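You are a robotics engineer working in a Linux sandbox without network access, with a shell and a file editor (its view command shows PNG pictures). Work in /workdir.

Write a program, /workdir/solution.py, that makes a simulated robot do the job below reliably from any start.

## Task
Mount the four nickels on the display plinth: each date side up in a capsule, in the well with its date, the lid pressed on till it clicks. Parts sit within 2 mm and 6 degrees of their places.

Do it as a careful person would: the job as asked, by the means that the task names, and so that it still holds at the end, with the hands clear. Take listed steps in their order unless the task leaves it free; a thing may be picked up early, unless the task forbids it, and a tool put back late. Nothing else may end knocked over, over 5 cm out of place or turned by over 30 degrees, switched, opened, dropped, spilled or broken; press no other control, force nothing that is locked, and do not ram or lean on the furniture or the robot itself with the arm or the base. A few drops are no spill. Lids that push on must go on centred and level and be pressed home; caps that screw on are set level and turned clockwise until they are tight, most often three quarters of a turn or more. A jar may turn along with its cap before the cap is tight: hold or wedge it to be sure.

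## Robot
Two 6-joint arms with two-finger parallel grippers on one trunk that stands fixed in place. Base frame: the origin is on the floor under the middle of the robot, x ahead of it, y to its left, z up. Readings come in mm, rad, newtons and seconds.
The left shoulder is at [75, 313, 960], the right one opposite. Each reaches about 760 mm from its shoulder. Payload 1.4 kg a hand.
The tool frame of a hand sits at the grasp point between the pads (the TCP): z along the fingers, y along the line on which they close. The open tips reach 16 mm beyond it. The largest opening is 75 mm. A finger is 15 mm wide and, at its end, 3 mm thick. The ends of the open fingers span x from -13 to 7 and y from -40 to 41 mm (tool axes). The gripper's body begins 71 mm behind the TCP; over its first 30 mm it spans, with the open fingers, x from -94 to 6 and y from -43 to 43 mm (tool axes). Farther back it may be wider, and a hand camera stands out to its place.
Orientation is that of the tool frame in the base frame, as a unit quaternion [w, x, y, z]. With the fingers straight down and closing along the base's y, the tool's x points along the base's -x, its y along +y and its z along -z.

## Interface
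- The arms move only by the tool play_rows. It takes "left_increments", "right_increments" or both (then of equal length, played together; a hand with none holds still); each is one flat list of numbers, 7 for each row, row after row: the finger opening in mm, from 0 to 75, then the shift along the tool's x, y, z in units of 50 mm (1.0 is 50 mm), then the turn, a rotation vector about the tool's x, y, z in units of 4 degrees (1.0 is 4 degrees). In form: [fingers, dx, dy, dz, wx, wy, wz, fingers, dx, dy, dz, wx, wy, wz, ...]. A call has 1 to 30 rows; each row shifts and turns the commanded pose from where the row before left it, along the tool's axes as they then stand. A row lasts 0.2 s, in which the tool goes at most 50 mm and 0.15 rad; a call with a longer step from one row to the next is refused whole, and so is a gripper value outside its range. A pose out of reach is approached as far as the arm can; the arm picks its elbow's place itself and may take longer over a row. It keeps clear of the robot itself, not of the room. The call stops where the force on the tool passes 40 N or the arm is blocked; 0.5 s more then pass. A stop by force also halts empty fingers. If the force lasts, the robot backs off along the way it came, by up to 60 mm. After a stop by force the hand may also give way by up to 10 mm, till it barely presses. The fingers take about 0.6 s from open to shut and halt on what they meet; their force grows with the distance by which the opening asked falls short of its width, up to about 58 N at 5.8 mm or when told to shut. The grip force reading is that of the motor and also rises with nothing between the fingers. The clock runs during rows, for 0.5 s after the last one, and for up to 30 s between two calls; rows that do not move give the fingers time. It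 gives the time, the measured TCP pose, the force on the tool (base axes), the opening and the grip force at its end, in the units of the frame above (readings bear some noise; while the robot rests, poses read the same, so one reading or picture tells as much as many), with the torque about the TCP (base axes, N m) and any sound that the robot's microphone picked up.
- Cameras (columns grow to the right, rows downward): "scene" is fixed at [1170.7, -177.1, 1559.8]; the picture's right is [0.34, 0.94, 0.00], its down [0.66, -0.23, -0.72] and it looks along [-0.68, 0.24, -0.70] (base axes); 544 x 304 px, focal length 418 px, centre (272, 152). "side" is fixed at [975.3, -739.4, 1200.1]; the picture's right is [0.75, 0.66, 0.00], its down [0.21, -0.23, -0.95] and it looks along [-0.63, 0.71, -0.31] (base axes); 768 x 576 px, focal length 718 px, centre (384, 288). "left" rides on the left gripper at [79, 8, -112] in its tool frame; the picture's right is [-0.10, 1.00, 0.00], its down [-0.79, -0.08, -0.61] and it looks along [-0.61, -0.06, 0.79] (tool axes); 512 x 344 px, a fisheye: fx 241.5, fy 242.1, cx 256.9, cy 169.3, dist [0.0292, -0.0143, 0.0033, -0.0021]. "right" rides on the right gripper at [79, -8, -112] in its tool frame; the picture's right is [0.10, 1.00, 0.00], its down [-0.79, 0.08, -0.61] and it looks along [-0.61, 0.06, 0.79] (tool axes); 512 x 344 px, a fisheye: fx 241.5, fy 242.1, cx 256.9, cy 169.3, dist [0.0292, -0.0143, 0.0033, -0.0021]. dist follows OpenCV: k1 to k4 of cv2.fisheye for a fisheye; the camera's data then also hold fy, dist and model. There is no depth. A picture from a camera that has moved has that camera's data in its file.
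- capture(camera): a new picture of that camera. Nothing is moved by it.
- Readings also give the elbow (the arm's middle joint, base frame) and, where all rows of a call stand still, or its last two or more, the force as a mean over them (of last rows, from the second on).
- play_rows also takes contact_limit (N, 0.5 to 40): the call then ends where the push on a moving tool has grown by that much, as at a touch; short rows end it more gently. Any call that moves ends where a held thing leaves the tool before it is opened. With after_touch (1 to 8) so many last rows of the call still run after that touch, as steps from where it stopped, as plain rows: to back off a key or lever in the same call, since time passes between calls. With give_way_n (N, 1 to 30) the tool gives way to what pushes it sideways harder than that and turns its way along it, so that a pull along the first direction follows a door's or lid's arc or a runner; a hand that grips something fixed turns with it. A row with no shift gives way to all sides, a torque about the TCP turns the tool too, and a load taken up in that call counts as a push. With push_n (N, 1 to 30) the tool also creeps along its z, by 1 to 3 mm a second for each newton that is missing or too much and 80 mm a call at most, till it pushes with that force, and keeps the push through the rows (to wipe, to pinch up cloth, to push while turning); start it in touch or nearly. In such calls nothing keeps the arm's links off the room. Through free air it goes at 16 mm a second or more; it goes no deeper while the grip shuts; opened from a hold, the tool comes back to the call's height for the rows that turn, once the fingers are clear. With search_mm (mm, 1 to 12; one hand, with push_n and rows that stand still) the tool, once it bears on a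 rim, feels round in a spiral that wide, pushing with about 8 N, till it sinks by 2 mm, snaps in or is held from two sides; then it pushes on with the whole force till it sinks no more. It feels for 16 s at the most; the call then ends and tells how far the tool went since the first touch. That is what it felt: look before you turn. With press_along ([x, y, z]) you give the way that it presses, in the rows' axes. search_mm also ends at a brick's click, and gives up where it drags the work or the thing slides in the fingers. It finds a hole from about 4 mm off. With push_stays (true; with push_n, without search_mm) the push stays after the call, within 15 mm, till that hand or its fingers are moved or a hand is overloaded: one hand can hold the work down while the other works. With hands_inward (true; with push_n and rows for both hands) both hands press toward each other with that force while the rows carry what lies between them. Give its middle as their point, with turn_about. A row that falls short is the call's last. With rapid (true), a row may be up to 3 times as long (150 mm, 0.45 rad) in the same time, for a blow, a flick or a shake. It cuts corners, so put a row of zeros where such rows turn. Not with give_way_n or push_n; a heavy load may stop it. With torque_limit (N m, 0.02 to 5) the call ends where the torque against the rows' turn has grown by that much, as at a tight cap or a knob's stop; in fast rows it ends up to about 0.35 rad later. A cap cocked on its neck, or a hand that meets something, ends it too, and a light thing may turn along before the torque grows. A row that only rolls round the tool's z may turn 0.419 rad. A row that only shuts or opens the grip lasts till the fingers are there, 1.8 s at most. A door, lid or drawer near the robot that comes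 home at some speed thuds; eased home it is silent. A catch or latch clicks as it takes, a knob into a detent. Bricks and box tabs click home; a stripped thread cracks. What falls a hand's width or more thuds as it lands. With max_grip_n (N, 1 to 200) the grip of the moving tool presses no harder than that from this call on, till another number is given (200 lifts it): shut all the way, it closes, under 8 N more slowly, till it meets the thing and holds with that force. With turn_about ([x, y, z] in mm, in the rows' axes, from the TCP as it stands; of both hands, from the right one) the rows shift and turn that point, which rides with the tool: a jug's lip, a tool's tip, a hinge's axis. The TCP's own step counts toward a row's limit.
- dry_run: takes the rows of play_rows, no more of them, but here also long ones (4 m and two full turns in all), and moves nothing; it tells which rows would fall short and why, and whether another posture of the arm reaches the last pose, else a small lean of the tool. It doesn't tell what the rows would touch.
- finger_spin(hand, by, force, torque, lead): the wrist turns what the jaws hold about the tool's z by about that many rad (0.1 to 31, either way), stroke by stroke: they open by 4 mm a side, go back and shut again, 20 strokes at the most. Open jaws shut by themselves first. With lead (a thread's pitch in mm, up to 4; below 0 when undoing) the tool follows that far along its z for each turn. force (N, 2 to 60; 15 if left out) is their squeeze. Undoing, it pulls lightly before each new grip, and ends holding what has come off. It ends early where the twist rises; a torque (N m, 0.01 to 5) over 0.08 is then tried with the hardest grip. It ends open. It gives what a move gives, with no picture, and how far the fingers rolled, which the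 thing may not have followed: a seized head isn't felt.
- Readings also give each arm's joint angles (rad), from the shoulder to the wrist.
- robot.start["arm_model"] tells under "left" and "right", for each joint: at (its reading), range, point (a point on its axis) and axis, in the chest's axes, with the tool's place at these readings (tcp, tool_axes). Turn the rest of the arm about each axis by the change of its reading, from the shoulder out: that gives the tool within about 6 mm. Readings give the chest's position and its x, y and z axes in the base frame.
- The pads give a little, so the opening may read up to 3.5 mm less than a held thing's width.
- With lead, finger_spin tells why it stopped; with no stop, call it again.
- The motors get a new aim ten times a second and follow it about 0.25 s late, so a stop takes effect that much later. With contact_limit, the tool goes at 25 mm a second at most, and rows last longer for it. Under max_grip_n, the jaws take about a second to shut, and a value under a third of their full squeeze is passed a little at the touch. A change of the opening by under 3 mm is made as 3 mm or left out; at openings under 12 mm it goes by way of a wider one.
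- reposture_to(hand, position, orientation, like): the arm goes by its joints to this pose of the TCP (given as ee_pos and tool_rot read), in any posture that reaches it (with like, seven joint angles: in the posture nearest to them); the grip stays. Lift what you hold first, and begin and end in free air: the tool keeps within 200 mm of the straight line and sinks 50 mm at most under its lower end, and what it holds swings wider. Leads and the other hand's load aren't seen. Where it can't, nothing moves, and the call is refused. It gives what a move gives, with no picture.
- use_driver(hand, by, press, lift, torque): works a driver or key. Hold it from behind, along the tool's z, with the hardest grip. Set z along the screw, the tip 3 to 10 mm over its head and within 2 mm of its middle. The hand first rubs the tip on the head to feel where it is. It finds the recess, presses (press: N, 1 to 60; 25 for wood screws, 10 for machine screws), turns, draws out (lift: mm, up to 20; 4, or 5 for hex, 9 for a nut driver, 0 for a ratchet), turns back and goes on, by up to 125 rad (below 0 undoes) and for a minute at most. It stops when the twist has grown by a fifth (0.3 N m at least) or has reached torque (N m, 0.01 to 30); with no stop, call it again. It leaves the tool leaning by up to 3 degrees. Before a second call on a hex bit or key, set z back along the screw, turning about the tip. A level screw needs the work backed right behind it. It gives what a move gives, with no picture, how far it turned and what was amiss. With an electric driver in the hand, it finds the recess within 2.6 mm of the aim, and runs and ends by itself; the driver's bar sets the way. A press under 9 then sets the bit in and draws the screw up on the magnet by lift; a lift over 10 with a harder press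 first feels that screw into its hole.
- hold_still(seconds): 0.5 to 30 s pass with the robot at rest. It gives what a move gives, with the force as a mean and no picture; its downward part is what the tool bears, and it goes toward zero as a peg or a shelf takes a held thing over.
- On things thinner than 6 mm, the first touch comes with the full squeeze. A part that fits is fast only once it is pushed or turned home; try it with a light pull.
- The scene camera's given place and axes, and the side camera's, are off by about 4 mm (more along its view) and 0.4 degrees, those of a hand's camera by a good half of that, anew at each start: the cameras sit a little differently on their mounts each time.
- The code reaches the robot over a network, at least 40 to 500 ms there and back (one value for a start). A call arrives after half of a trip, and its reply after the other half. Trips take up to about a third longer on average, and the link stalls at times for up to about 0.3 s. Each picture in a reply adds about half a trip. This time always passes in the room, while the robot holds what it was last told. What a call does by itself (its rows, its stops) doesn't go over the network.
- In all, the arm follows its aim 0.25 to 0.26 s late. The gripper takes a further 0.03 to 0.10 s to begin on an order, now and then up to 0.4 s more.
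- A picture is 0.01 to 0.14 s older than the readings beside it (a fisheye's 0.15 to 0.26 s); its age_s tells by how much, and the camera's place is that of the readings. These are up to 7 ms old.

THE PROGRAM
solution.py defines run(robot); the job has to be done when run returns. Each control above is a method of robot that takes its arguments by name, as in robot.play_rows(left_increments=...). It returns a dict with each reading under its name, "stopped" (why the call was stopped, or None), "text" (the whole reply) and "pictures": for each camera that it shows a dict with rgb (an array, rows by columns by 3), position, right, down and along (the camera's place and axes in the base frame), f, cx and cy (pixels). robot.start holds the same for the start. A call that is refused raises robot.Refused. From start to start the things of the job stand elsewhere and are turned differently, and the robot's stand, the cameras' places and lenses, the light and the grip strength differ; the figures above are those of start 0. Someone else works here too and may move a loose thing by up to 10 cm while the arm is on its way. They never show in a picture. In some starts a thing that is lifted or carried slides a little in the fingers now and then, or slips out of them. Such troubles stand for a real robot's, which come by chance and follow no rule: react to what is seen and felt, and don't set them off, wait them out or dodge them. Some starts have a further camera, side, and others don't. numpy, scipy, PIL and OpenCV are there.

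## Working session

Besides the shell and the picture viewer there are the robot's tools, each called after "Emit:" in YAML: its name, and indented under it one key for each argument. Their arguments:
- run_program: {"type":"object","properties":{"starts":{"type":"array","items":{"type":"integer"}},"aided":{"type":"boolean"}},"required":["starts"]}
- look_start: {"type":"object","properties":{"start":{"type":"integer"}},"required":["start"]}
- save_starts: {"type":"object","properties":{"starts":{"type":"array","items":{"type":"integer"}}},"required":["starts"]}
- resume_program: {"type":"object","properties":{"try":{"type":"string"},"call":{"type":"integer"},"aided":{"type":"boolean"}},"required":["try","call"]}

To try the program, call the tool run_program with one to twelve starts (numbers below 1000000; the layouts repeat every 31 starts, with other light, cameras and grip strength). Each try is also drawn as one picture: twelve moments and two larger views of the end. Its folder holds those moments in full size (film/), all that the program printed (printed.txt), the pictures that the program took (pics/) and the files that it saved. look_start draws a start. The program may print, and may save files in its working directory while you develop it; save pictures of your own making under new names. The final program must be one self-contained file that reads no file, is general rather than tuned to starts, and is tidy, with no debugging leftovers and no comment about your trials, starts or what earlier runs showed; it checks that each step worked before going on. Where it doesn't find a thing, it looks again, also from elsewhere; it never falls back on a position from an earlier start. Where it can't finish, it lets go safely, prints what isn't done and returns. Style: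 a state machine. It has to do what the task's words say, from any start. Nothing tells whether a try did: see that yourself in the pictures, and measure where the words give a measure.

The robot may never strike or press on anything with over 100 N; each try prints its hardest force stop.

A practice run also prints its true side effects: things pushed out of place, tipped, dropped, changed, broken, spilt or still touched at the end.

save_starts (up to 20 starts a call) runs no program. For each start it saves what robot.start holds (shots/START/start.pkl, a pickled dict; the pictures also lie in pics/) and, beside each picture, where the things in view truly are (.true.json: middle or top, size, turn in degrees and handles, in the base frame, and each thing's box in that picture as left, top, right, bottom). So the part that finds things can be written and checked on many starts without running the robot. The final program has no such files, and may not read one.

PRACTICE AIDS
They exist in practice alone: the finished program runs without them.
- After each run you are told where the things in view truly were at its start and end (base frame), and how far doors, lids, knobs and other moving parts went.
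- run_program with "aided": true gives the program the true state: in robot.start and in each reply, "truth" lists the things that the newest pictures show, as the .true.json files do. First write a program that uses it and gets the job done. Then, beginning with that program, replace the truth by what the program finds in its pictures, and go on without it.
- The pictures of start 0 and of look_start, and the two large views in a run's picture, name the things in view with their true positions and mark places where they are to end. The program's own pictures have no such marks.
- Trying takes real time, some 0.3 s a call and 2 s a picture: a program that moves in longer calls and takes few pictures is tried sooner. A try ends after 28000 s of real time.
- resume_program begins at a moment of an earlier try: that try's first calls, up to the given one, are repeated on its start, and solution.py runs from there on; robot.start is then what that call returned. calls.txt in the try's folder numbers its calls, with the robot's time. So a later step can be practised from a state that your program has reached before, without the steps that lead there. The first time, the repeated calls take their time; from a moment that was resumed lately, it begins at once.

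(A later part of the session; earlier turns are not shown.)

```bash
cd /workdir; cat src/b_vision.py src/c_things.py
```

```text
# ------------------------------------------------------------------ vision
# An edge model is an array with one row for each point of an outline: place (3), tangent (3, counter-
# clockwise from above), colour weights (3, higher inside; all zero: any step), side (+1: seen only where the outline faces
# the camera, -1: only where it faces away) and group (outlines that share one blur allowance).

GROUPS = 5


def outline(points, tangents, contrast, group, side=0):
    return np.c_[points, tangents, np.tile([*contrast, side, group], (len(points), 1))]


def polyline(corners, contrast, group, spacing=2.5, inset=1.5):
    parts = []
    for start, end in zip(np.array(corners[:-1], float), np.array(corners[1:], float)):
        span = length(end - start)
        along = np.linspace(inset, span - inset, max(2, int(span / spacing)))
        tangent = (end - start) / span
        parts.append(outline(start + along[:, None] * tangent, np.tile(tangent, (len(along), 1)), contrast, group))
    return np.vstack(parts)


def rectangle(centre, width, depth, contrast, group):
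    signs = [(1, 1), (-1, 1), (-1, -1), (1, -1), (1, 1)]
    return polyline([np.add(centre, (a * width / 2, b * depth / 2, 0)) for a, b in signs], contrast, group)


def circle(centre, radius, contrast, group, side=0, count=48):
    angle = np.arange(count) * 2 * np.pi / count
    outward = np.c_[np.cos(angle), np.sin(angle), np.zeros(count)]
    return outline(centre + radius * outward, np.cross(UP, outward), contrast, group, side)


class View:
    """A picture with its lens, its given pose and a mask of the pixels that show nothing of use."""

    def __init__(self, picture):
        self.lens = picture
        self.pose = frame(picture["position"], Rotation.from_matrix(
            np.array([picture["right"], picture["down"], picture["along"]]).T).as_matrix())
        self.rgb = cv2.GaussianBlur(picture["rgb"].astype(np.float32), (0, 0), 0.7)
        self.hidden = cv2.dilate((cv2.blur(self.rgb.max(2), (5, 5)) < 4).astype(np.uint8), np.ones((9, 9)))

    def project(self, points):
        """Pixels of points given in the camera's frame."""
        lens = self.lens
        if "dist" in lens:
            radius = np.hypot(points[..., 0], points[..., 1]) + 1e-9
            angle = np.minimum(np.arctan2(radius, points[..., 2]), 1.4)
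            scale = angle * np.polyval([*lens["dist"][::-1], 1], angle ** 2) / radius
        else:
            scale = 1 / np.maximum(points[..., 2], 1.0)
        focal = np.array([lens["f"], lens.get("fy", lens["f"])])
        return points[..., :2] * scale[..., None] * focal + [lens["cx"] - 0.5, lens["cy"] - 0.5]

    def sample(self, pixels):
        return cv2.remap(self.rgb, pixels.astype(np.float32), None, cv2.INTER_LINEAR, borderMode=cv2.BORDER_REPLICATE)

    def shows(self, pixels):
        rows, columns = self.hidden.shape
        inside = (pixels > 3).all(-1) & (pixels < [columns - 4, rows - 4]).all(-1)
        index = np.where(inside[..., None], pixels, 0).round().astype(int)
        return inside & (self.hidden[index[..., 1], index[..., 0]] == 0)

    def hide(self, points, margin=3):
        """Masks the hull of points given in the camera's frame."""
        hull = cv2.convexHull(self.project(points).round().astype(np.int32))
        cv2.fillConvexPoly(self.hidden, hull, 1)
        cv2.polylines(self.hidden, [hull], True, 1, max(1, 2 * margin))

    def find_edges(self, model, to_camera, reach):
        """Looks across each model edge, up to reach pixels away, for the step in colour that it makes."""
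        place, tangent, contrast = model[:, :3], model[:, 3:6], model[:, 6:9]
        pixels = self.project(transform(to_camera, place))
        along = self.project(transform(to_camera, place + 0.1 * tangent)) - pixels
        outward = along[:, ::-1] * [-1, 1] / (np.linalg.norm(along, axis=1)[:, None] + 1e-9)
        facing = ((inverse(to_camera)[:3, 3] - place) * np.cross(tangent, UP)).sum(1)
        visible = self.shows(pixels) & (facing * model[:, 9] >= 0)
        offsets = np.arange(-reach - 1, reach + 1.01, 0.5)
        profile = self.sample(pixels[:, None] + offsets[:, None] * outward[:, None])
        step = profile[:, :-2] - profile[:, 2:]
        step = np.where(contrast.any(1)[:, None], (step * contrast[:, None]).sum(2), np.sqrt((step ** 2).mean(2)))
        before, middle, after, offsets = step[:, :-2], step[:, 1:-1], step[:, 2:], offsets[2:-2]
        merit = np.where((middle >= before) & (middle > after), middle, 0) * np.exp(-0.5 * (offsets / reach) ** 2)
        best = np.arange(len(model)), merit.argmax(1)
        bend = np.minimum(before[best] - 2 * middle[best] + after[best], -1e-6)
        offset = offsets[best[1]] + np.clip(0.25 * (before[best] - after[best]) / bend, -0.5, 0.5)
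        strength = np.where(visible & (merit[best] > 2.5), np.minimum(middle[best] / 15, 1), 0)
        return pixels + offset[:, None] * outward, outward, strength, visible


class Fit:
    """The rigid motion of a model that lays its edges best on one or more pictures.

    shots holds (view, model, model-to-camera pose); spread is how far the model may be off (three shifts,
    three turns about pivot); reaches are the widths in pixels of the successive edge searches.
    """

    def __init__(self, shots, spread, reaches, pivot=(0, 0, 0)):
        self.pivot, self.spread = np.array(pivot, float), np.array(spread, float)
        state = np.zeros(6 + GROUPS)
        for reach in reaches:
            found = [view.find_edges(model, pose @ self.motion_of(state), reach) for view, model, pose in shots]
            strength, visible = (np.concatenate([edges[k] for edges in found]) for k in (2, 3))
            prior = 1 / np.r_[self.spread, np.full(GROUPS, 0.4 / reach)] ** 2
            misses = self.misses(shots, found, state)
            slope = np.array([self.misses(shots, found, state + 1e-4 * unit) - misses
                              for unit in np.eye(len(state))]).T / 1e-4
            for _ in range(5):
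                weight = strength / (1 + (misses / max(0.35, 0.2 * reach)) ** 2)
                change = -np.linalg.solve(slope.T @ (slope * weight[:, None]) + np.diag(prior),
                                          slope.T @ (weight * misses) + prior * state)
                state, misses = state + change, misses + slope @ change
        self.state, self.motion = state, self.motion_of(state)
        self.agreeing = (np.abs(misses) < 0.7) & (strength > 0)
        self.count = int(self.agreeing.sum())
        self.share = self.count / max(1, visible.sum())
        self.found, self.residual = found, misses  # DEV

    def motion_of(self, state):
        return frame(self.pivot + state[:3], state[3:6]) @ frame(-self.pivot)

    def misses(self, shots, found, state):
        motion = self.motion_of(state)
        return np.concatenate([
            ((view.project(transform(pose @ motion, model[:, :3])) - edges[0]) * edges[1]).sum(1)
            + state[6 + model[:, 10].astype(int)] for (view, model, pose), edges in zip(shots, found)])


def search(view, camera, model, centre, span, yaws, cell):
    """The score and the best level pose of a model within span of centre; an edge that fails to show counts against."""
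    size = fft.next_fast_len(int(2 * (span + np.abs(model[:, :2]).max() + 20) / cell))
    axis = (np.arange(2 * size) - size) * cell / 2
    x, y = np.meshgrid(axis, axis, indexing="ij")
    layers = []
    for group in np.unique(model[:, 10]):
        edges = model[model[:, 10] == group]
        ground = np.stack([x, y, np.full_like(x, edges[:, 2].mean())], -1) + centre
        pixels = view.project(transform(inverse(camera), ground))
        shade = cv2.GaussianBlur(view.sample(pixels) @ edges[0, 6:9].astype(np.float32), (0, 0), 1.6)[::2, ::2]
        fall_x, fall_y = np.gradient(-shade)
        shown = view.shows(pixels[::2, ::2])
        fall = (fall_x + 1j * fall_y) * shown
        layers.append((fft.fft2((fall / (np.abs(fall) + 6)).astype(np.complex64)), edges, 1))
    layers.append((fft.fft2(shown.astype(np.complex64)), model, 0))
    allowed = np.hypot(x, y)[::2, ::2] <= span
    best = (-np.inf, None)
    for yaw in yaws:
        total = 0
        for spectrum, edges, directed in layers:
            place = (edges[:, 0] + 1j * edges[:, 1]) * np.exp(1j * yaw) / cell
            kernel = np.zeros((size, size), np.complex64)
            np.add.at(kernel, (place.real.round().astype(int), place.imag.round().astype(int)),
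                      (edges[:, 4] - 1j * edges[:, 3]) * np.exp(1j * yaw) if directed else -0.2)
            total = total + spectrum * np.conj(fft.fft2(kernel))
        score = np.where(allowed, fft.ifft2(total).real, -len(model)) / len(model)
        i, j = np.unravel_index(score.argmax(), score.shape)
        if score[i, j] > best[0]:
            best = (float(score[i, j]), frame(np.add(centre, (axis[2 * i], axis[2 * j], 0)), yaw * UP))
    return best


# ------------------------------------------------------------------ the things of the job
# A board's frame lies under its middle on the table, x along its length. A part's place is the middle of its underside.

RED, BLUE, YELLOW, BLUISH = (1, 0, 0), (0, 0, 1), (0.7, 0.7, -1.4), (-1, -0.3, 1.3)
LIGHT, DARK, ANY = (0.33, 0.34, 0.33), (-0.33, -0.34, -0.33), (0, 0, 0)
ROW = [np.array([x, 12.0, 0.0]) for x in (-75, -25, 25, 75)]      # wells, and the coins' pedestals
SQUARE = [np.array([x, y, 0.0]) for x in (-28, 28) for y in (-30, 30)]
PLINTH_TOP, WELL_RADIUS, WELL_DEPTH, BOARD_TOP, PEDESTAL_TOP = 18.0, 15.9, 2.1, 8.0, 19.0


class Kind:
    """Sizes of a part.

    grip is the height of the fingertips over its underside, hollow how far it sinks over a narrow support; waits and
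    ends are the heights of its underside on its board and in a well, released that of the fingertips as they let it
    go; snug is how far from its seat it may be seen when it is surely in.
    """

    def __init__(self, name, radius, height, grip, hollow, waits, released, ends, snug, rings, looks):
        self.name, self.radius, self.height, self.grip, self.hollow = name, radius, height, grip, hollow
        self.waits, self.released, self.ends, self.snug = waits, released, ends, snug
        self.edges, *self.looks = (np.vstack([circle((0, 0, z), r, contrast, 2 + k) for k, (r, z, contrast) in enumerate(look)])
                                   for look in [rings, *looks])
        self.gape = 2 * radius + 11

    def __reduce__(self):  # DEV
        return self.name.upper()  # DEV

    def hull(self):
        return np.vstack([circle((0, 0, z), self.radius + 0.5, ANY, 0, count=16)[:, :3] for z in (0, self.height)])


CAPSULE = Kind("capsule", radius=15.5, height=6, grip=1.8, hollow=0, waits=17, released=19.3, ends=15.5, snug=1.3,
               rings=[(10.95, 5, LIGHT), (14.2, 6, DARK)], looks=[[(10.7, 5, LIGHT), (14.2, 6, DARK)]])
COIN = Kind("coin", radius=10.6, height=2, grip=-1, hollow=0, waits=19, released=22.2, ends=18, snug=0.7,
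            rings=[(10.6, 2, ANY)], looks=[[(10.6, 2, contrast)] for contrast in (LIGHT, DARK, YELLOW, BLUISH)])
LID = Kind("lid", radius=17.3, height=4, grip=-0.7, hollow=3, waits=19, released=20, ends=18.5, snug=1.7,
           rings=[(17.6, 2.5, BLUE)], looks=[[(17.6, 2.5, BLUE), (14.4, 4, DARK)]])
BLURRED_CAPSULE = np.vstack([circle((0, 0, 4.5), 9.3, LIGHT, 2), circle((0, 0, 4.5), 16, DARK, 3)])


class Part:
    def __init__(self, kind, board, place):
        self.kind, self.board, self.place = kind, board, np.array(place, float)

    def position(self):
        return transform(self.board.pose, self.place)

    def lay(self, board, place):
        self.board, self.place = board, np.array(place, float)
        board.parts.append(self)

    def edges(self, from_afar):
        """Its outlines in the frame of its board."""
        return (BLURRED_CAPSULE if from_afar and self.kind is CAPSULE else self.kind.edges)[::2] + np.r_[self.place, np.zeros(8)]


class Board:
    def __init__(self, name):
        self.name, self.pose, self.parts = name, None, []
        self.size = np.array({"plinth": (210, 80), "coin": (200, 62)}.get(name, (100, 110)))
        label = {"plinth": (0, -36, PLINTH_TOP), "coin": (0, -31.7, BOARD_TOP + 0.6)}.get(name)
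        self.labels = [seat + label for seat in ROW] if label else []
        self.dates = [(0.0, None)] * len(self.labels)       # the sharpest picture of each label
        for kind, seats in ((COIN, ROW), (CAPSULE, SQUARE), (LID, SQUARE)):
            if kind.name == name:
                self.parts = [Part(kind, self, seat + kind.waits * UP) for seat in seats]

    def hull(self):
        return [(x * self.size[0] / 2, y * self.size[1] / 2, z) for x in (-1, 1) for y in (-1, 1) for z in (0, 22)]

    def gap(self, points):
        """How far points lie beside the board."""
        return np.linalg.norm(np.maximum(np.abs(transform(inverse(self.pose), points)[..., :2]) - self.size / 2, 0), axis=-1)

    def parts_at(self, seat):
        return [part for part in self.parts if length((part.place - seat)[:2]) < 25]

    def edges(self, from_afar=False):
        """What shows of the board, with the parts that it now carries."""
        if self.name == "plinth":
            edges = [rectangle(label, 44, 18, RED, 0) for label in self.labels]
            top = rectangle(PLINTH_TOP * UP, 206.3, 76.2, BLUISH, 3)[::2]
            edges.append(top[top[:, 1] > -37])
            for seat in ROW:
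                there = [part for part in self.parts_at(seat) if part.kind is not COIN]
                if there:
                    edges.append(there[-1].edges(from_afar))
                else:
                    edges.append(circle(seat + PLINTH_TOP * UP, WELL_RADIUS, RED, 1, 1))
                    edges.append(circle(seat + (PLINTH_TOP - WELL_DEPTH) * UP, WELL_RADIUS, RED, 2, -1))
            return np.vstack(edges)
        edges = [rectangle(BOARD_TOP * UP, *self.size, YELLOW, 0)]
        if self.name == "coin":
            labels = np.vstack([rectangle(label, 44.7, 18, BLUE, 1) for label in self.labels])
            edges = [labels[labels[:, 1] > -28], edges[0][edges[0][:, 1] > -7]]
        own = [part for part in self.parts if part.kind.name == self.name and not (from_afar and part.kind is COIN)]
        return np.vstack(edges + [part.edges(from_afar) for part in own])
```

```bash
cd /workdir; cat src/d_chain.py src/e_arm.py
```

```text
# ------------------------------------------------------------------ kinematics

JOINTS = [0, 1, 3, 4, 5, 6]     # of the seven readings: base, shoulder, elbow, wrist pitch, wrist yaw, roll
STRAIGHTEST_ELBOW = 0.25


def tool_turn(yaw, tilt):
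    """Tool axes with the closing line level; a positive tilt leans the fingers toward yaw, away from the camera."""
    return Rotation.from_euler("ZY", [yaw, -tilt]).as_matrix() @ np.diag([-1.0, 1.0, -1.0])


class Chain:
    def __init__(self, model, chest):
        self.zero = np.array(model["at"])[JOINTS]
        self.limits = np.array(model["range"])[JOINTS]
        self.points = transform(chest, model["point"])[JOINTS]
        axes = np.array(model["axis"])[JOINTS] @ chest[:3, :3].T
        self.axes = axes / np.linalg.norm(axes, axis=1)[:, None]
        self.tool = chest @ frame(model["tcp"], Rotation.from_matrix(np.array(model["tool_axes"]).T).as_matrix())

    def forward(self, joints, point=(0, 0, 0)):
        """Pose of a point of the tool, and its Jacobian."""
        link, axes, points = np.eye(4), [], []
        turns = Rotation.from_rotvec(self.axes * (joints - self.zero)[:, None]).as_matrix()
        for axis, origin, turn in zip(self.axes, self.points, turns):
            axes.append(link[:3, :3] @ axis)
            points.append(transform(link, origin))
            link = link @ frame(origin - turn @ origin, turn)
        pose = link @ self.tool @ frame(point)
        return pose, np.vstack([np.cross(axes, pose[:3, 3] - points).T, np.transpose(axes)])

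    def allows(self, joints, margin):
        return bool(np.all((joints > self.limits[:, 0] + margin) & (joints < self.limits[:, 1] - margin)))

    def solve(self, goal, joints, point=(0, 0, 0), roll=None):
        """Joints for a pose of a point of the tool, or None. With roll, that joint is set and the yaw left free."""
        joints, scale = np.array(joints, float), np.array([1, 1, 1, 300, 300, 300])
        for _ in range(40):
            pose, jacobian = self.forward(joints, point)
            error = difference(goal, pose)
            if roll is not None:
                error[3:] = np.cross(pose[:3, :3] @ goal[2, :3], UP)
                error[5], jacobian[5] = roll - joints[5], np.eye(6)[5]
            error, jacobian = error * scale, jacobian * scale[:, None]
            if np.abs(error).max() < 0.002:
                return joints
            step = np.linalg.solve(jacobian.T @ jacobian + np.eye(6), jacobian.T @ error)
            joints = joints + step * min(1, 0.3 / np.abs(step).max())
            joints[2] = max(joints[2], STRAIGHTEST_ELBOW)
        return None


# ------------------------------------------------------------------ one arm

RESERVE = 12.0      # of the reach, for what the camera may yet correct
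FRICTION = np.array([4.5, 14.0, 7.5, 10.5, 9.5, 10.0]) * 1e-3     # how far a joint trails its aim
DETOUR = np.array([5.0, 2.0, 6.0, 6.0, 10.0, 10.0]) * 1e-3
JOINT_PACE = np.array([0.1, 0.07, 0.09, 0.12, 0.15, 0.15])        # in one row
STIFFNESS = np.array([80.0, 80.0, 80.0, 10.0, 10.0, 10.0]) * 1e3  # N mm per rad
FINGER_BACK = np.array([(6.2, 0.5, 13.7), (6.2, 2.3, 13.7), (6.9, 7.1, -14.2), (6.1, 21.7, -47.3)])
FINGER_PAD = np.array([(-33.4, 0, -27.3), (-20.1, 0, -2.3), (-8.3, 0, 11.7)])
FINGER_HULLS = [np.vstack([FINGER_BACK[:3], FINGER_PAD[1:]]),
                np.vstack([FINGER_BACK[2:], FINGER_PAD[:2], [(6, 24, -56), (4, 22, -72), (-45, 0, -72)]])]
BODY_HULL = [(x, y, z) for x, z in ((2, -72), (-12, -58), (2, -100), (-5, -135)) for y in (-41, 41)]


class Trouble(Exception):
    """A step did not work out."""


class Stance:
    """A way to hold the tool. Its tip is the corner of the fingers' ends that then lies lowest."""

    def __init__(self, tilt_degrees, roll):
        self.tilt, self.roll = np.radians(tilt_degrees), roll
        self.tip = np.array([np.clip(tilt_degrees, -7.0, 6.3), 0, 15.3])
        self.level = tool_turn(0, self.tilt).T

    def __reduce__(self):  # DEV
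        return ([k for k, v in globals().items() if v is self] + [(Stance, (np.degrees(self.tilt), self.roll))])[0]  # DEV


UPRIGHT = Stance(0, 0.0)
OVERHEAD = Stance(-26, 2.0)     # reaches far and looks down on the fingertips; more tilt brings the gripper's heel too low


def finger_edges(opening):
    parts = []
    for side in (-1, 1):
        for corners in (FINGER_BACK, FINGER_PAD):
            parts.append(polyline(((corners + (0, opening / 2, 0)) * (1, side, 1))[::-side], (-1, 0, 0), 0, 1.5, 0.4))
    return np.vstack(parts)


class Arm:
    """Joint-level control. The true joints are taken to be the read ones plus a bias that the camera measures."""

    def __init__(self, robot, hand):
        self.robot, self.hand, self.reading = robot, hand, robot.start
        self.side = 1 if hand == "left" else -1
        chest = frame(self.reading["chest position"], np.transpose(self.reading["chest axes"]))
        self.chain = Chain(robot.start["arm_model"][hand], chest)
        self.base = self.chain.points[0]
        self.bias, self.trim = np.zeros(6), np.zeros(3)
        self.held, self.held_at = None, None
        self.stance, self.tip = UPRIGHT, UPRIGHT.tip
        self.other_lean, self.sure = (np.zeros(6), np.zeros(3)), False
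        self.opening, self.clicked, self.adrift = 75.0, False, False
        self.aim, self.command = self.joints(), self.read_pose()
        self.mount = self.given_mount = inverse(self.read_pose()) @ View(self.reading["pictures"][hand]).pose
        self.measure_reach()

    def read(self, name):
        return self.reading[f"{self.hand}_{name}"]

    def read_pose(self):
        w, *xyz = self.read("tool_rot")
        return frame(self.read("ee_pos"), Rotation.from_quat([*xyz, w]).as_matrix())

    def joints(self):
        """The read joints, sharpened by the tool position, which is read more finely."""
        joints = np.array(self.read("joint angles"))[JOINTS]
        pose, jacobian = self.chain.forward(joints)
        miss = self.read_pose()[:3, 3] - pose[:3, 3]
        return joints + np.linalg.lstsq(np.vstack([jacobian[:3], 200 * np.eye(6)]), np.r_[miss, np.zeros(6)])[0]

    def now(self):
        return self.joints() + self.bias

    def use(self, stance):
        """Changes the stance. Leaning the other way loads the wrist the other way, with a bias of its own."""
        if (stance.tilt > 0) != (self.stance.tilt > 0):
            self.other_lean, (self.bias, self.trim) = (self.bias, self.trim), self.other_lean
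            self.sure = False
        self.stance, self.tip = stance, stance.tip

    def pose(self, point=None):
        return self.chain.forward(self.now(), self.tip if point is None else point)[0]

    def camera(self, wrist=(0, 0)):
        return self.chain.forward(self.now() + np.r_[0, 0, 0, wrist, 0])[0] @ self.mount

    def solve(self, position, stance, point=None):
        """True joints that put the tip, or another point of the tool, at position; None where out of reach."""
        roll = -self.side * stance.roll + self.bias[5]
        guess = [-heading(position - self.base), 0.8, 1.2, 1.0, np.pi / 2, roll]
        goal = frame(position, tool_turn(0, stance.tilt))
        joints = self.chain.solve(goal, guess, stance.tip if point is None else point, roll)
        return joints if joints is not None and self.chain.allows(joints - self.bias, 0.04) else None

    def measure_reach(self):
        """Finds how far from its base the arm can work in the overhead stance."""
        near, far = 450.0, 700.0
        for _ in range(8):
            radius = (near + far) / 2
            spot = (self.base[0] + radius, self.base[1], TABLE_HEIGHT + 15)
            near, far = (near, radius) if self.solve(np.array(spot), OVERHEAD) is None else (radius, far)
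        self.reach = near - RESERVE

    def spare(self, position):
        return self.reach - length((position - self.base)[:2])

    def toward(self, position, radius):
        """The point nearest to position within radius of the arm's base."""
        away = (position - self.base) * (1, 1, 0)
        return position - away * max(0, 1 - radius / length(away))

    def stance_for(self, position, yaw, tilt_degrees):
        """The stance that gives the tool this yaw and tilt with its tip at position; None where out of reach."""
        guess = [-heading(position - self.base), 0.8, 1.2, 1.0, np.pi / 2, 0]
        goal = frame(position, tool_turn(yaw, np.radians(tilt_degrees)))
        joints = self.chain.solve(goal, guess, Stance(tilt_degrees, 0).tip)
        if joints is None or not self.chain.allows(joints - self.bias, 0.2):
            return None
        return Stance(tilt_degrees, -self.side * (joints - self.bias)[5])

    def joints_for(self, position, point=None):
        joints = self.solve(position, self.stance, point)
        if joints is None:
            raise Trouble(f"the {self.hand} arm does not reach {position.round()}")
        return joints

    def joints_near(self, position):
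        """Joints for position or, where that is out of reach, for the first point on the way to the base that is not."""
        for radius in np.arange(length((position - self.base)[:2]), 200, -6):
            joints = self.solve(self.toward(position, radius), self.stance)
            if joints is not None:
                return joints
        return self.joints_for(position)

    def play(self, aims, **options):
        """One row for each set of joint aims. Rows are rounded as the robot rounds them, so that no error adds up."""
        for first in range(0, len(aims), 30):
            rows, command = [], self.command
            for aim in aims[first:first + 30]:
                step = inverse(command) @ self.chain.forward(aim)[0]
                shift, turn = step[:3, 3].round(1), np.degrees(turn_of(step)).round(2)
                command = command @ frame(shift, np.radians(turn))
                rows += [self.opening, *shift / 50, *turn / 4]
            self.reading = self.robot.play_rows(**{f"{self.hand}_increments": [float(v) for v in rows]}, **options)
            self.aim, self.command = aim, command
            trace("play", self)  # DEV
            self.listen(self.reading)
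            if self.reading["stopped"]:
                self.aim, self.command, self.adrift = self.joints(), self.read_pose(), True
                raise Trouble(self.reading["stopped"])

    def listen(self, reply):
        self.clicked |= any(sound in reply.get("text", "").partition("heard")[2] for sound in ("snap", "click"))

    def realign(self):
        """After a stop the robot's commanded pose is known only roughly; this sets it anew. Needs free air."""
        if not self.adrift:
            return
        pose = self.chain.forward(self.aim)[0]
        *xyz, w = Rotation.from_matrix(pose[:3, :3]).as_quat().tolist()
        self.reading = self.robot.reposture_to(hand=self.hand, position=pose[:3, 3].tolist(), orientation=[w, *xyz],
                                               like=np.insert(self.aim, 2, 0).tolist())
        self.command, self.adrift = pose, False
        trace("reposture", self)  # DEV

    def ramp(self, aims, pace):
        """Rows from the present aim through the given ones, at most pace mm each."""
        rows, last = [], self.aim
        for aim in aims:
            gap = difference(self.chain.forward(aim)[0], self.chain.forward(last)[0])
            count = int(max(length(gap[:3]) / pace, length(gap[3:]) / 0.11, np.abs((aim - last) / JOINT_PACE).max())) + 1
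            rows += list(np.linspace(last, aim, count + 1)[1:])
            last = aim
        return rows

    def move(self, *stops, pace=30, **options):
        """Goes through true joint positions, to within some millimetres, easing in and out."""
        rows = np.array([self.aim] + self.ramp([joints - self.bias for joints in stops], pace))
        self.play(list(ndimage.uniform_filter1d(np.pad(rows, ((0, 2), (0, 0)), "edge"), 3, 0, mode="nearest")), **options)

    def travel(self, position, height):
        """Rises to height and swings round the arm's base to above position, or as near to it as it reaches."""
        start, end = (self.toward(spot, self.reach - 10 if self.stance is OVERHEAD else np.inf) - self.base
                      for spot in (self.pose()[:3, 3], position))
        stops = []
        for share in np.linspace(0, 1, int(length((end - start)[:2]) / 60) + 2):
            radius = (1 - share) * length(start[:2]) + share * length(end[:2])
            angle = heading(start) + share * wrap(heading(end) - heading(start))
            stops.append(self.joints_near(np.r_[self.base[:2] + radius * np.array([np.cos(angle), np.sin(angle)]), height]))
        self.move(*stops, pace=25)

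    def rise(self, height):
        """Goes straight up to height; the aim leads each joint by its friction, or the hand would drift aside."""
        start, goal = self.now(), self.joints_near(np.r_[self.pose()[:2, 3], height])
        lead = FRICTION * np.clip((goal - start) / FRICTION, -1, 1)
        start, end = start - self.bias + lead, goal - self.bias + lead
        rows = np.linspace(start, end, int(abs(height - self.pose()[2, 3]) / 9) + 3)
        self.play(self.ramp([start], 14) + [*rows[1:], end, end - lead])

    def settle(self, position, point=None):
        """Comes straight down onto a place, after a small detour that makes every joint arrive from the same side.

        The last row takes back the lead over the friction, under which the arm would creep on.
        """
        way = np.array([1, -1, -1, 1, self.side, self.side])
        above, goal = (self.joints_for(position + self.trim + rise * UP, point) - self.bias - way * FRICTION for rise in (5, 0))
        detour = above + way * (2 * FRICTION + DETOUR)
        self.play(self.ramp([detour], 12) + [*np.linspace(detour, above, 4), *np.linspace(above, goal, 5)[1:],
                                             goal, goal, goal + way * FRICTION])

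    def exert(self, joints, force, torque=(0, 0, 0)):
        """The aim that holds the arm at true joints while its tip exerts a force and a torque."""
        load = self.chain.forward(joints, self.tip)[1].T @ np.r_[force, torque] / STIFFNESS
        return joints - self.bias + load + FRICTION * np.clip(load / FRICTION, -1, 1)

    def touch(self, position, force):
        """Lays the fingertips on what lies at about position, with a light force."""
        aim = self.exert(self.joints_for(position), -force * UP)
        self.play(self.ramp([aim], 6) + [aim])

    def grip(self, opening, **options):
        self.opening = float(opening)
        self.play([self.aim], **options)

    def grips(self, kind):
        return abs(self.read("opening") + 1 - 2 * kind.radius) < 2.5

    def held_height(self):
        """Of the held part's underside over the tip."""
        return (self.stance.level.T @ (self.held_at - self.tip))[2]

    def picture(self):
        reply = self.robot.capture(camera=self.hand)
        trace("picture", self, reply)  # DEV
        self.listen(reply)
        return View(reply["pictures"][self.hand])

    def view(self):
        """A picture with the gripper masked, taken at rest so that the last readings hold for it."""
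        view = self.picture()
        for _ in range(2):
            if length((view.pose @ inverse(self.given_mount) - self.read_pose())[:3, 3]) > 1.5:
                say("  restless")  # DEV
                self.play([self.aim] * 3)
                view = self.picture()
        for hull in self.gripper():
            view.hide(transform(inverse(self.mount), hull))
        return view

    def gripper(self):
        """Convex pieces of the gripper, in the tool's frame."""
        return [(hull + (0, self.read("opening") / 2, 0)) * (1, side, 1) for hull in FINGER_HULLS for side in (-1, 1)] + [BODY_HULL]

    def limbs(self):
        """Convex pieces that hold the whole arm, in the base frame."""
        tool, cube = self.pose((0, 0, 0)), np.array([*itertools.product((-1, 1), repeat=3)])
        spine = [self.base, self.read("elbow"), transform(tool, (-44, 0, -240)), transform(tool, (-44, 0, -100))]
        links = [np.vstack([start + 35 * cube, end + 35 * cube]) for start, end in zip(spine, spine[1:])]
        return links + [transform(tool, hull) for hull in self.gripper() + [(0, 0, -85) + cube * (90, 40, 25)]]

    def calibrate(self):
        """How well the outline of the fingers shows at three openings, and where the camera sits according to it."""
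        shots = []
        for opening in (20, 45, 75):
            self.opening = opening
            self.play([self.aim] * 3)
            shots.append((self.picture(), finger_edges(self.read("opening")), inverse(self.mount)))
        self.given_mount = inverse(self.read_pose()) @ shots[-1][0].pose
        fit = Fit(shots, [4, 4, 4, 1e-4, 1e-4, 1e-4], (12, 9, 6, 4, 3, 2, 2))
        trace("calibrate", self, fit)  # DEV
        return fit.share, inverse(fit.motion) @ self.mount
```

```bash
cd /workdir; cat src/f_world.py src/g_plan.py src/y_dev.py
```

```text
# ------------------------------------------------------------------ keeping track of boards and parts

def find_boards(view, camera, boards, others):
    """Searches a picture for boards one after another; gives the score and the pose of each."""
    unmasked, found = view.hidden.copy(), {}
    for board in others:
        view.hide(transform(inverse(camera) @ board.pose, board.hull()), 1)
    for board in boards:
        yaws = np.radians(np.arange(0, 360, 4))
        if not board.labels and len(board.parts) == len(SQUARE):
            yaws = yaws[:45]
        found[board] = search(view, camera, board.edges(from_afar=True), (520, 0, TABLE_HEIGHT), 450, yaws, 3.5)
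        view.hide(transform(inverse(camera) @ found[board][1], board.hull()), 1)
    view.hidden = unmasked
    return found


def follow(view, board, pose, span, turn):
    """The pose of a board that a fixed camera sees within span and turn degrees of pose; None if it does not show."""
    yaws = flat(pose)[2] + np.radians(np.arange(-turn, turn + 1, 2))
    pose = search(view, view.pose, board.edges(from_afar=True), pose[:3, 3], span, yaws, 3.0)[1]
    fit = Fit([(view, board.edges(), inverse(view.pose) @ pose)], [5, 5, 1e-3, 1e-5, 1e-5, 0.05], (4, 3, 2, 2))
    say("  follow", board.name, fit.count, fit.share)  # DEV
    return level(*flat(pose @ fit.motion)) if fit.count > 70 and fit.share > 0.6 else None


def fit_board(arm, board, view, guesses, rough):
    """The best fit of a board to a hand's picture from some guesses, and its pose in the camera's frame."""
    spread, reaches = ([8, 8, 8, 0.03, 0.03, 0.05], (9, 7, 5, 3, 2, 2)) if rough else ([2, 2, 2, 0.01, 0.01, 0.01], (5, 3, 2, 2))
    fits = [(Fit([(view, board.edges(), guess)], spread, reaches, transform(inverse(arm.mount @ guess), arm.tip)), guess)
            for guess in guesses]
    fit, guess = max(fits, key=lambda found: found[0].count * found[0].share)
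    return fit, guess @ fit.motion


def locate(arm, board, view, span=0, turn=15):
    """Fits the board in a hand's picture, and corrects the arm's bias and the board's pose to agree with it.

    With a span, the board is first searched for that far from its last pose and turned by up to turn degrees.
    """
    def guess(camera):
        yaws = flat(board.pose)[2] + np.radians(np.arange(-turn, turn + 1, 3))
        return inverse(camera) @ search(view, camera, board.edges(from_afar=True), board.pose[:3, 3], span, yaws, 3.0)[1]

    expected = inverse(arm.camera()) @ board.pose
    if span:
        fit, seen = fit_board(arm, board, view, [guess(arm.camera()), expected], True)
        if fit.share < 0.8 and not arm.sure and turn < 45:
            wrists = np.radians([*itertools.product(range(-9, 13, 3), (-4, 0, 4))])
            fit, seen = fit_board(arm, board, view, [guess(arm.camera(wrist)) for wrist in wrists], True)
        if board.labels:
            fit, seen = fit_board(arm, board, view, [seen @ frame(k * (ROW[1] - ROW[0])) for k in range(-2, 3)], True)
    else:
        fit, seen = fit_board(arm, board, view, [expected], False)
    trace("locate", arm, board, fit)  # DEV
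    tip = inverse(arm.mount @ seen) @ frame(arm.tip)
    surprise = difference(board.pose @ tip, arm.pose())
    moved = (length(surprise[:2]) > 30 or abs(surprise[5]) > 0.17) if arm.sure else length(surprise[:2]) > 55
    say("  surprise", surprise[:3], np.degrees(surprise[3:]), moved) if span else 0  # DEV
    if fit.count < (70 if moved else 30) or fit.share < (0.7 if moved or span and fit.count < 60 else 0.5):
        return False
    looseness = 20 if moved else 0.3 if arm.stance.tilt > 0 else 1
    weights = np.r_[np.array([1, 1, 1, 2, 2, 2.5]) * (0.015 if span else 0.005), np.array([5, 5, 0.01]) * looseness]
    for _ in range(4):
        pose, jacobian = arm.chain.forward(arm.now(), arm.tip)
        lever = np.cross(UP, pose[:3, 3] - board.pose[:3, 3])
        slope = np.c_[jacobian, -np.eye(6)[:, :2], -np.r_[lever, UP]]
        change = weights * (np.linalg.pinv(slope * weights) @ difference(board.pose @ tip, pose))
        arm.bias = arm.bias + change[:6]
        board.pose = level(*flat(board.pose) + change[6:])
    arm.sure = True
    return True


def note_dates(arm, board, view):
    """Keeps a flattened picture, free of shading, of each label that shows wholly and sharper than before."""
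    grid = np.stack(np.meshgrid(np.arange(-20.5, 20.6, 0.25), np.arange(7.5, -7.6, -0.25), 0), -1)[:, :, 0]
    for k, label in enumerate(board.labels):
        pixels = view.project(transform(inverse(arm.camera()) @ board.pose, grid + label))
        scale = np.linalg.svd([(pixels[0, -1] - pixels[0, 0]) / 41, (pixels[-1, 0] - pixels[0, 0]) / 15])[1][1]
        if scale > board.dates[k][0] and view.shows(pixels).all():
            shade = view.sample(pixels).mean(2)
            shade /= cv2.GaussianBlur(cv2.dilate(shade, np.ones((15, 15))), (0, 0), 8)
            board.dates[k] = (scale, shade - cv2.GaussianBlur(shade, (0, 0), 6))


def pair_dates(plinth, coin_board):
    """For each well the number of the coin label that looks like its own, and the lead over the next best pairing."""
    if any(patch is None for _, patch in plinth.dates + coin_board.dates):
        return None, 0
    likeness = np.array([[cv2.matchTemplate(coin, well[6:-6, 8:-8], cv2.TM_CCOEFF_NORMED).max()
                          for _, coin in coin_board.dates] for _, well in plinth.dates])
    wells = range(len(ROW))
    ranked = sorted((likeness[wells, order].sum(), order) for order in itertools.permutations(wells))
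    say("DATES", ranked[-1][1], ranked[-1][0] - ranked[-2][0], likeness[wells, ranked[-1][1]], np.array([s for s, _ in plinth.dates + coin_board.dates]))  # DEV
    return ranked[-1][1], ranked[-1][0] - ranked[-2][0]


def sight(arm, part, view):
    """Refines a part's place on its board; tells whether it is there. The height of a stray part follows from its size."""
    to_camera = inverse(arm.camera()) @ part.board.pose @ frame(part.place)
    spread = [3, 3, 8, 0.1, 0.1, 1e-5] if part.board.name == "table" else [3, 3, 1e-3, 1e-5, 1e-5, 1e-5]
    fit = Fit([(view, part.kind.edges, to_camera)], spread, (5, 3, 2, 2))
    trace("sight", arm, part, fit)  # DEV
    if fit.count < 0.4 * len(part.kind.edges) or fit.share < 0.55 or not -7 < part.place[2] + fit.state[2] < 32:
        return False
    part.place = part.place + fit.state[:3]
    return True


def scan(arm, part, view, span):
    """Searches for a part within span of its place, and takes it to be where it is found; tells whether it is."""
    camera, place, centre = arm.camera(), part.place, part.position()
    for _ in range(3):
        score, pose = max((search(view, camera, look, centre, span, [0], 1.5) for look in part.kind.looks), key=lambda found: found[0])
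        part.place = transform(inverse(part.board.pose), pose[:3, 3])
        say("  scan", score, part.place)  # DEV
        if score > 0.15 and sight(arm, part, view):
            return True
        view.hide(transform(inverse(camera) @ pose, part.kind.hull()), 0)
    part.place = place
    return False


def looks_empty(arm, capsule, view):
    """The floor of a capsule is plain, which no coin is."""
    floor = np.vstack([circle((0, 0, 4), radius, ANY, 0, count=int(8 * radius))[:, :3] for radius in np.arange(1, 7.6, 0.5)])
    pixels = view.project(transform(inverse(arm.camera()) @ capsule.board.pose, floor + capsule.place))
    shade = view.sample(pixels[None])[0, view.shows(pixels)].mean(1)
    say("  floor", len(shade) / len(floor), shade.std() / shade.mean() if len(shade) else 0)  # DEV
    return len(shade) > len(floor) / 2 and shade.std() < 0.065 * shade.mean()


def sight_held(arm, view):
    """Refines where the held part sits between the fingers; tells whether it is there."""
    to_camera = inverse(arm.mount) @ frame(arm.held_at, arm.stance.level)
    fit = Fit([(view, arm.held.kind.edges, to_camera)], [3, 0.5, 1e-3, 1e-5, 1e-5, 1e-5], (5, 3, 2, 2))
    trace("held", arm, arm.held, fit)  # DEV
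    if fit.count < 12 or fit.share < 0.55:
        return False
    arm.held_at = arm.held_at + arm.stance.level @ fit.state[:3]
    return True


# ------------------------------------------------------------------ where to slide the plinth when a well is out of reach
# Poses are (x, y, yaw) as the scene camera sees them.

GYRATION = 80.0         # turns the plinth's yaw into a length
ALLOWED_SHIFT, ALLOWED_TURN = 50.0, np.radians(30)
COMFORT = 12.0          # a margin beyond which nothing is gained
CELL, SHIFT_CELLS, RIM_CELLS, TURNS = 4.0, 48, 30, np.radians(np.arange(-93, 94, 3))


def leeway(home, x, y, yaw):
    """How far a pose lies inside what still counts as the plinth's own place."""
    return np.minimum(ALLOWED_SHIFT - np.hypot(x - home[0], y - home[1]),
                      GYRATION * (ALLOWED_TURN - np.abs(wrap(yaw - home[2]))))


def apart(pose, other):
    gap = difference(pose, other)
    return length((*gap[:2], GYRATION * gap[5]))


class Need:
    """What a slide is for: to bring each of some seats into a circle of reach, with the plinth at home or anywhere."""

    def __init__(self, seats, circles, home, stay_home):
        self.seats, self.circles, self.home, self.stay_home = seats, circles, home, stay_home

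    def margin(self, x, y, yaw):
        margin = np.minimum(leeway(self.home, x, y, yaw) if self.stay_home else np.inf, np.full_like(x, COMFORT))
        for seat in self.seats:
            spot = x + 1j * y + np.exp(1j * yaw) * complex(*seat[:2])
            margin = np.minimum(margin, np.max([radius - np.abs(spot - complex(*centre[:2])) for centre, radius in self.circles], 0))
        return margin


class Room:
    """The free table around the plinth: where there is no board and the picture shows no sharp edge."""

    def __init__(self, view, poses):
        plinth, self.start = next((board, flat(pose)) for board, pose in poses.items() if board.name == "plinth")
        self.middle = SHIFT_CELLS + RIM_CELLS
        axis = np.arange(-self.middle, self.middle + 1) * CELL
        ground = np.stack(np.meshgrid(axis + self.start[0], axis + self.start[1], TABLE_HEIGHT, indexing="ij"), -1)[:, :, 0]
        taken = np.zeros(ground.shape[:2], bool)
        for board, pose in poses.items():
            view.hide(transform(inverse(view.pose) @ pose, board.hull()), 6)
            if board is not plinth:
                taken |= (np.abs(transform(inverse(pose), ground)[..., :2]) < board.size / 2).all(-1)
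        pixels = view.project(transform(inverse(view.pose), ground))
        shade = cv2.GaussianBlur(np.log(view.sample(pixels) + 30), (0, 0), 0.8)
        taken |= (np.hypot(*np.gradient(shade, axis=(0, 1))).max(2) > 0.16) & view.shows(pixels)
        self.gap = np.maximum(ndimage.distance_transform_edt(~taken) - 0.5, 0) * CELL
        self.rim = polyline(np.array(plinth.hull())[[0, 2, 6, 4, 0]], ANY, 0, spacing=7, inset=0)[:, :3]

    def gap_at(self, points):
        cells = ((points[..., :2] - self.start[:2]) / CELL).round().astype(int) + self.middle
        return self.gap[tuple(np.clip(cells, 0, 2 * self.middle).T)]

    def best_pose(self, need):
        """The margin and the pose, at the end of a free straight slide, that meets a need best."""
        side = 2 * SHIFT_CELLS + 1
        gaps = np.full((len(TURNS), side, side), np.inf)
        for layer, turn in zip(gaps, TURNS):
            for i, j in (transform(frame(turn=(self.start[2] + turn) * UP), self.rim)[:, :2] / CELL).round().astype(int):
                np.minimum(layer, self.gap[RIM_CELLS + i:, RIM_CELLS + j:][:side, :side], out=layer)
        origin = np.array([len(TURNS) // 2, SHIFT_CELLS, SHIFT_CELLS])[:, None]
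        steps = np.indices(gaps.shape).reshape(3, -1) - origin
        x, y, yaw = self.start[:, None] + steps[[1, 2, 0]] * np.array([CELL, CELL, TURNS[1] - TURNS[0]])[:, None]
        margin, home = need.margin(x, y, yaw), need.home
        wanted = np.clip(gaps[tuple(origin)], 3, COMFORT)
        for share in np.linspace(0, 1, 17)[1:]:
            gap = gaps[tuple(origin + (share * steps).round().astype(int))]
            margin = np.minimum(margin, np.where(gap > 0, COMFORT * gap / wanted, -np.inf))
        best = np.argmax(margin - 0.04 * (np.hypot(x - home[0], y - home[1]) + GYRATION * np.abs(wrap(yaw - home[2]))))
        return margin[best], np.array([x[best], y[best], yaw[best]])


class Pinch:
    """A hold on the plinth: one finger in an empty well, the other on the outside, toward side."""

    def __init__(self, arm, seat, side, plinth):
        outer = np.where(side, side * np.r_[plinth.size / 2, 0], seat)
        inner = seat + WELL_RADIUS * side
        self.arm, self.side, self.width = arm, side, length(outer - inner)
        self.place, self.outside = (inner + outer) / 2 + (PLINTH_TOP - WELL_DEPTH) * UP, outer + 12 * side

    def stance(self, pose, tilt_degrees):
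        """The stance that holds the plinth at pose, with some reach to spare; None if there is none."""
        away = (transform(pose, self.place) - self.arm.base) * (1, 1, 0)
        yaw = heading(away) + wrap(2 * (heading(pose[:3, :3] @ self.side) + np.pi / 2 - heading(away))) / 2
        return self.arm.stance_for(transform(pose, self.place) + 8 * away / length(away), yaw, tilt_degrees)


# DEV-BEGIN
import pickle
np.set_printoptions(precision=2, suppress=True, linewidth=220)
LOG = []
OUT = []
TRUTH = [None]


class Fatal(Exception):
    pass


def say(*words):
    OUT.append(" ".join(str(np.round(w, 2)) if isinstance(w, (float, np.ndarray)) else str(w) for w in words))


def trace(kind, arm, *more):
    r = arm.reading
    entry = dict(kind=kind, hand=arm.hand, aim=arm.aim.copy(), q=arm.joints(), bias=arm.bias.copy(), mount=arm.mount, tool=arm.pose((0, 0, 0)),
                 opening=arm.read("opening"), t=r["time_s"], trim=arm.trim.copy())
    if kind in ("play", "reposture"):
        extra = [l for l in r["text"].split("\n") if not l.startswith(("left_", "right_", "chest", "time_s")) and "joints allow" not in l]
        say(" ", kind, arm.hand[0], r["time_s"], "tip", arm.pose()[:3, 3], "lag", (1e3 * (arm.aim - arm.joints())).round(1), "F", arm.read("contact_force"),
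            "op", arm.read("opening"), arm.read("finger_force"), r["stopped"] or "", *extra)
    elif kind == "picture":
        entry["reply"] = more[0]
        TRUTH[:] = [more[0].get("truth")]
        entry["n"] = sum(e["kind"] == "picture" for e in LOG)
        say("  picture", entry["n"])
    elif kind == "locate":
        entry.update(board=more[0].name, pose=more[0].pose.copy(), edges=more[0].edges(), held=arm.held and arm.held.kind.name, held_at=arm.held_at)
        say("  locate", more[0].name, more[1].count, more[1].share, more[1].state[:3], np.degrees(more[1].state[3:6]), more[1].state[6:10])
    elif kind in ("sight", "held"):
        entry.update(part=more[0].kind.name, place=more[0].place.copy(), pose=more[0].board.pose.copy(), held_at=arm.held_at, tilt=arm.stance.tilt)
        say("  " + kind, more[0].kind.name, more[1].count, more[1].share, more[1].state[:2], more[1].state[8:10], "->", more[0].place + more[1].state[:3])
    elif kind == "calibrate":
        say("  calibrate", more[0].share, more[0].state[:3], more[0].state[6])
    LOG.append(entry)


def truth(part):
    """(dz, tilt) of the true thing of the part's kind nearest to where it is believed to be, and its offset from the plinth's well."""
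    t = TRUTH[0]
    if not t:
        return ""
    t = t["things"] if isinstance(t, dict) else t
    key = {"capsule": "coin capsule", "coin": "nickel", "lid": "capsule lid"}[part.kind.name]
    c = [x for x in t if key in x["name"]]
    if not c:
        return "truth: none"
    x = min(c, key=lambda x: length(x["centre"] - part.position()))
    if part.board.name == "table":
        return f"truth {x['name']} {x['centre']} tilt {x.get('tilt')}"
    p = [x for x in t if x["name"] == "display plinth"]
    o = ""
    if p and part.board.name == "plinth":
        o = (transform(inverse(level(*p[0]["centre"][:2], np.radians(p[0]["yaw"]))), x["centre"]) - min(ROW, key=lambda r: length(r - part.place)))[:2].round(1)
    return f"truth {x['name']} z {x['centre'][2] - 760} tilt {x.get('tilt')} {o}"


INJECT = []


def inject(job):
    """Test faults: an offset of the release, or a drop at a share of the way."""
    e = job.errand
    if not INJECT or e.board is not job.plinth:
        return 0
    what = INJECT.pop(0)
    say("INJECT", what)
    if what is None:
        return 0
    if what[0] == "drop":
        a = e.arm
        goal = transform(e.board.pose, e.place + (what[2], what[3], 0))
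        a.travel(a.pose()[:3, 3] * (1 - what[1]) + goal * what[1], CARRY_HEIGHT)
        a.grip(e.part.kind.gape)
        raise Trouble("dropped for a test")
    return np.r_[what, 0]


class Counted:
    """The robot, with its calls counted for checkpoints."""
    def __init__(self, robot):
        self.robot, self.start, self.Refused, self.calls = robot, robot.start, robot.Refused, 0

    def __getattr__(self, name):
        if name.startswith("__"):
        def call(**k):
            self.calls += 1
            return getattr(self.robot, name)(**k)
        return call

    def __reduce__(self):
        return (int, (self.calls,))


def checkpoint(job, state=None):
    if isinstance(job.robot, Counted):
        say("@", job.robot.calls, state and state.__name__)
        job.resume = state and state.__name__
        pickle.dump(job, open(f"job{job.robot.calls}.pkl", "wb"))


def restore(robot, path):
    job = pickle.load(open(path, "rb"))
    robot.calls = job.robot
    for holder in [job] + job.arms:
        holder.robot = robot
    return job


def dump():
    for e in LOG:
        if "reply" in e:
            e["reply"] = dict(pictures={k: dict(p, rgb=cv2.imencode(".jpg", p["rgb"], [1, 97, cv2.IMWRITE_JPEG_SAMPLING_FACTOR, 0x111111])[1]) for k, p in e["reply"]["pictures"].items()},
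                              truth=e["reply"].get("truth"))
    pickle.dump(LOG, open("log.pkl", "wb"))
    open("out.txt", "w").write("\n".join(OUT) + "\n")
# DEV-END
```

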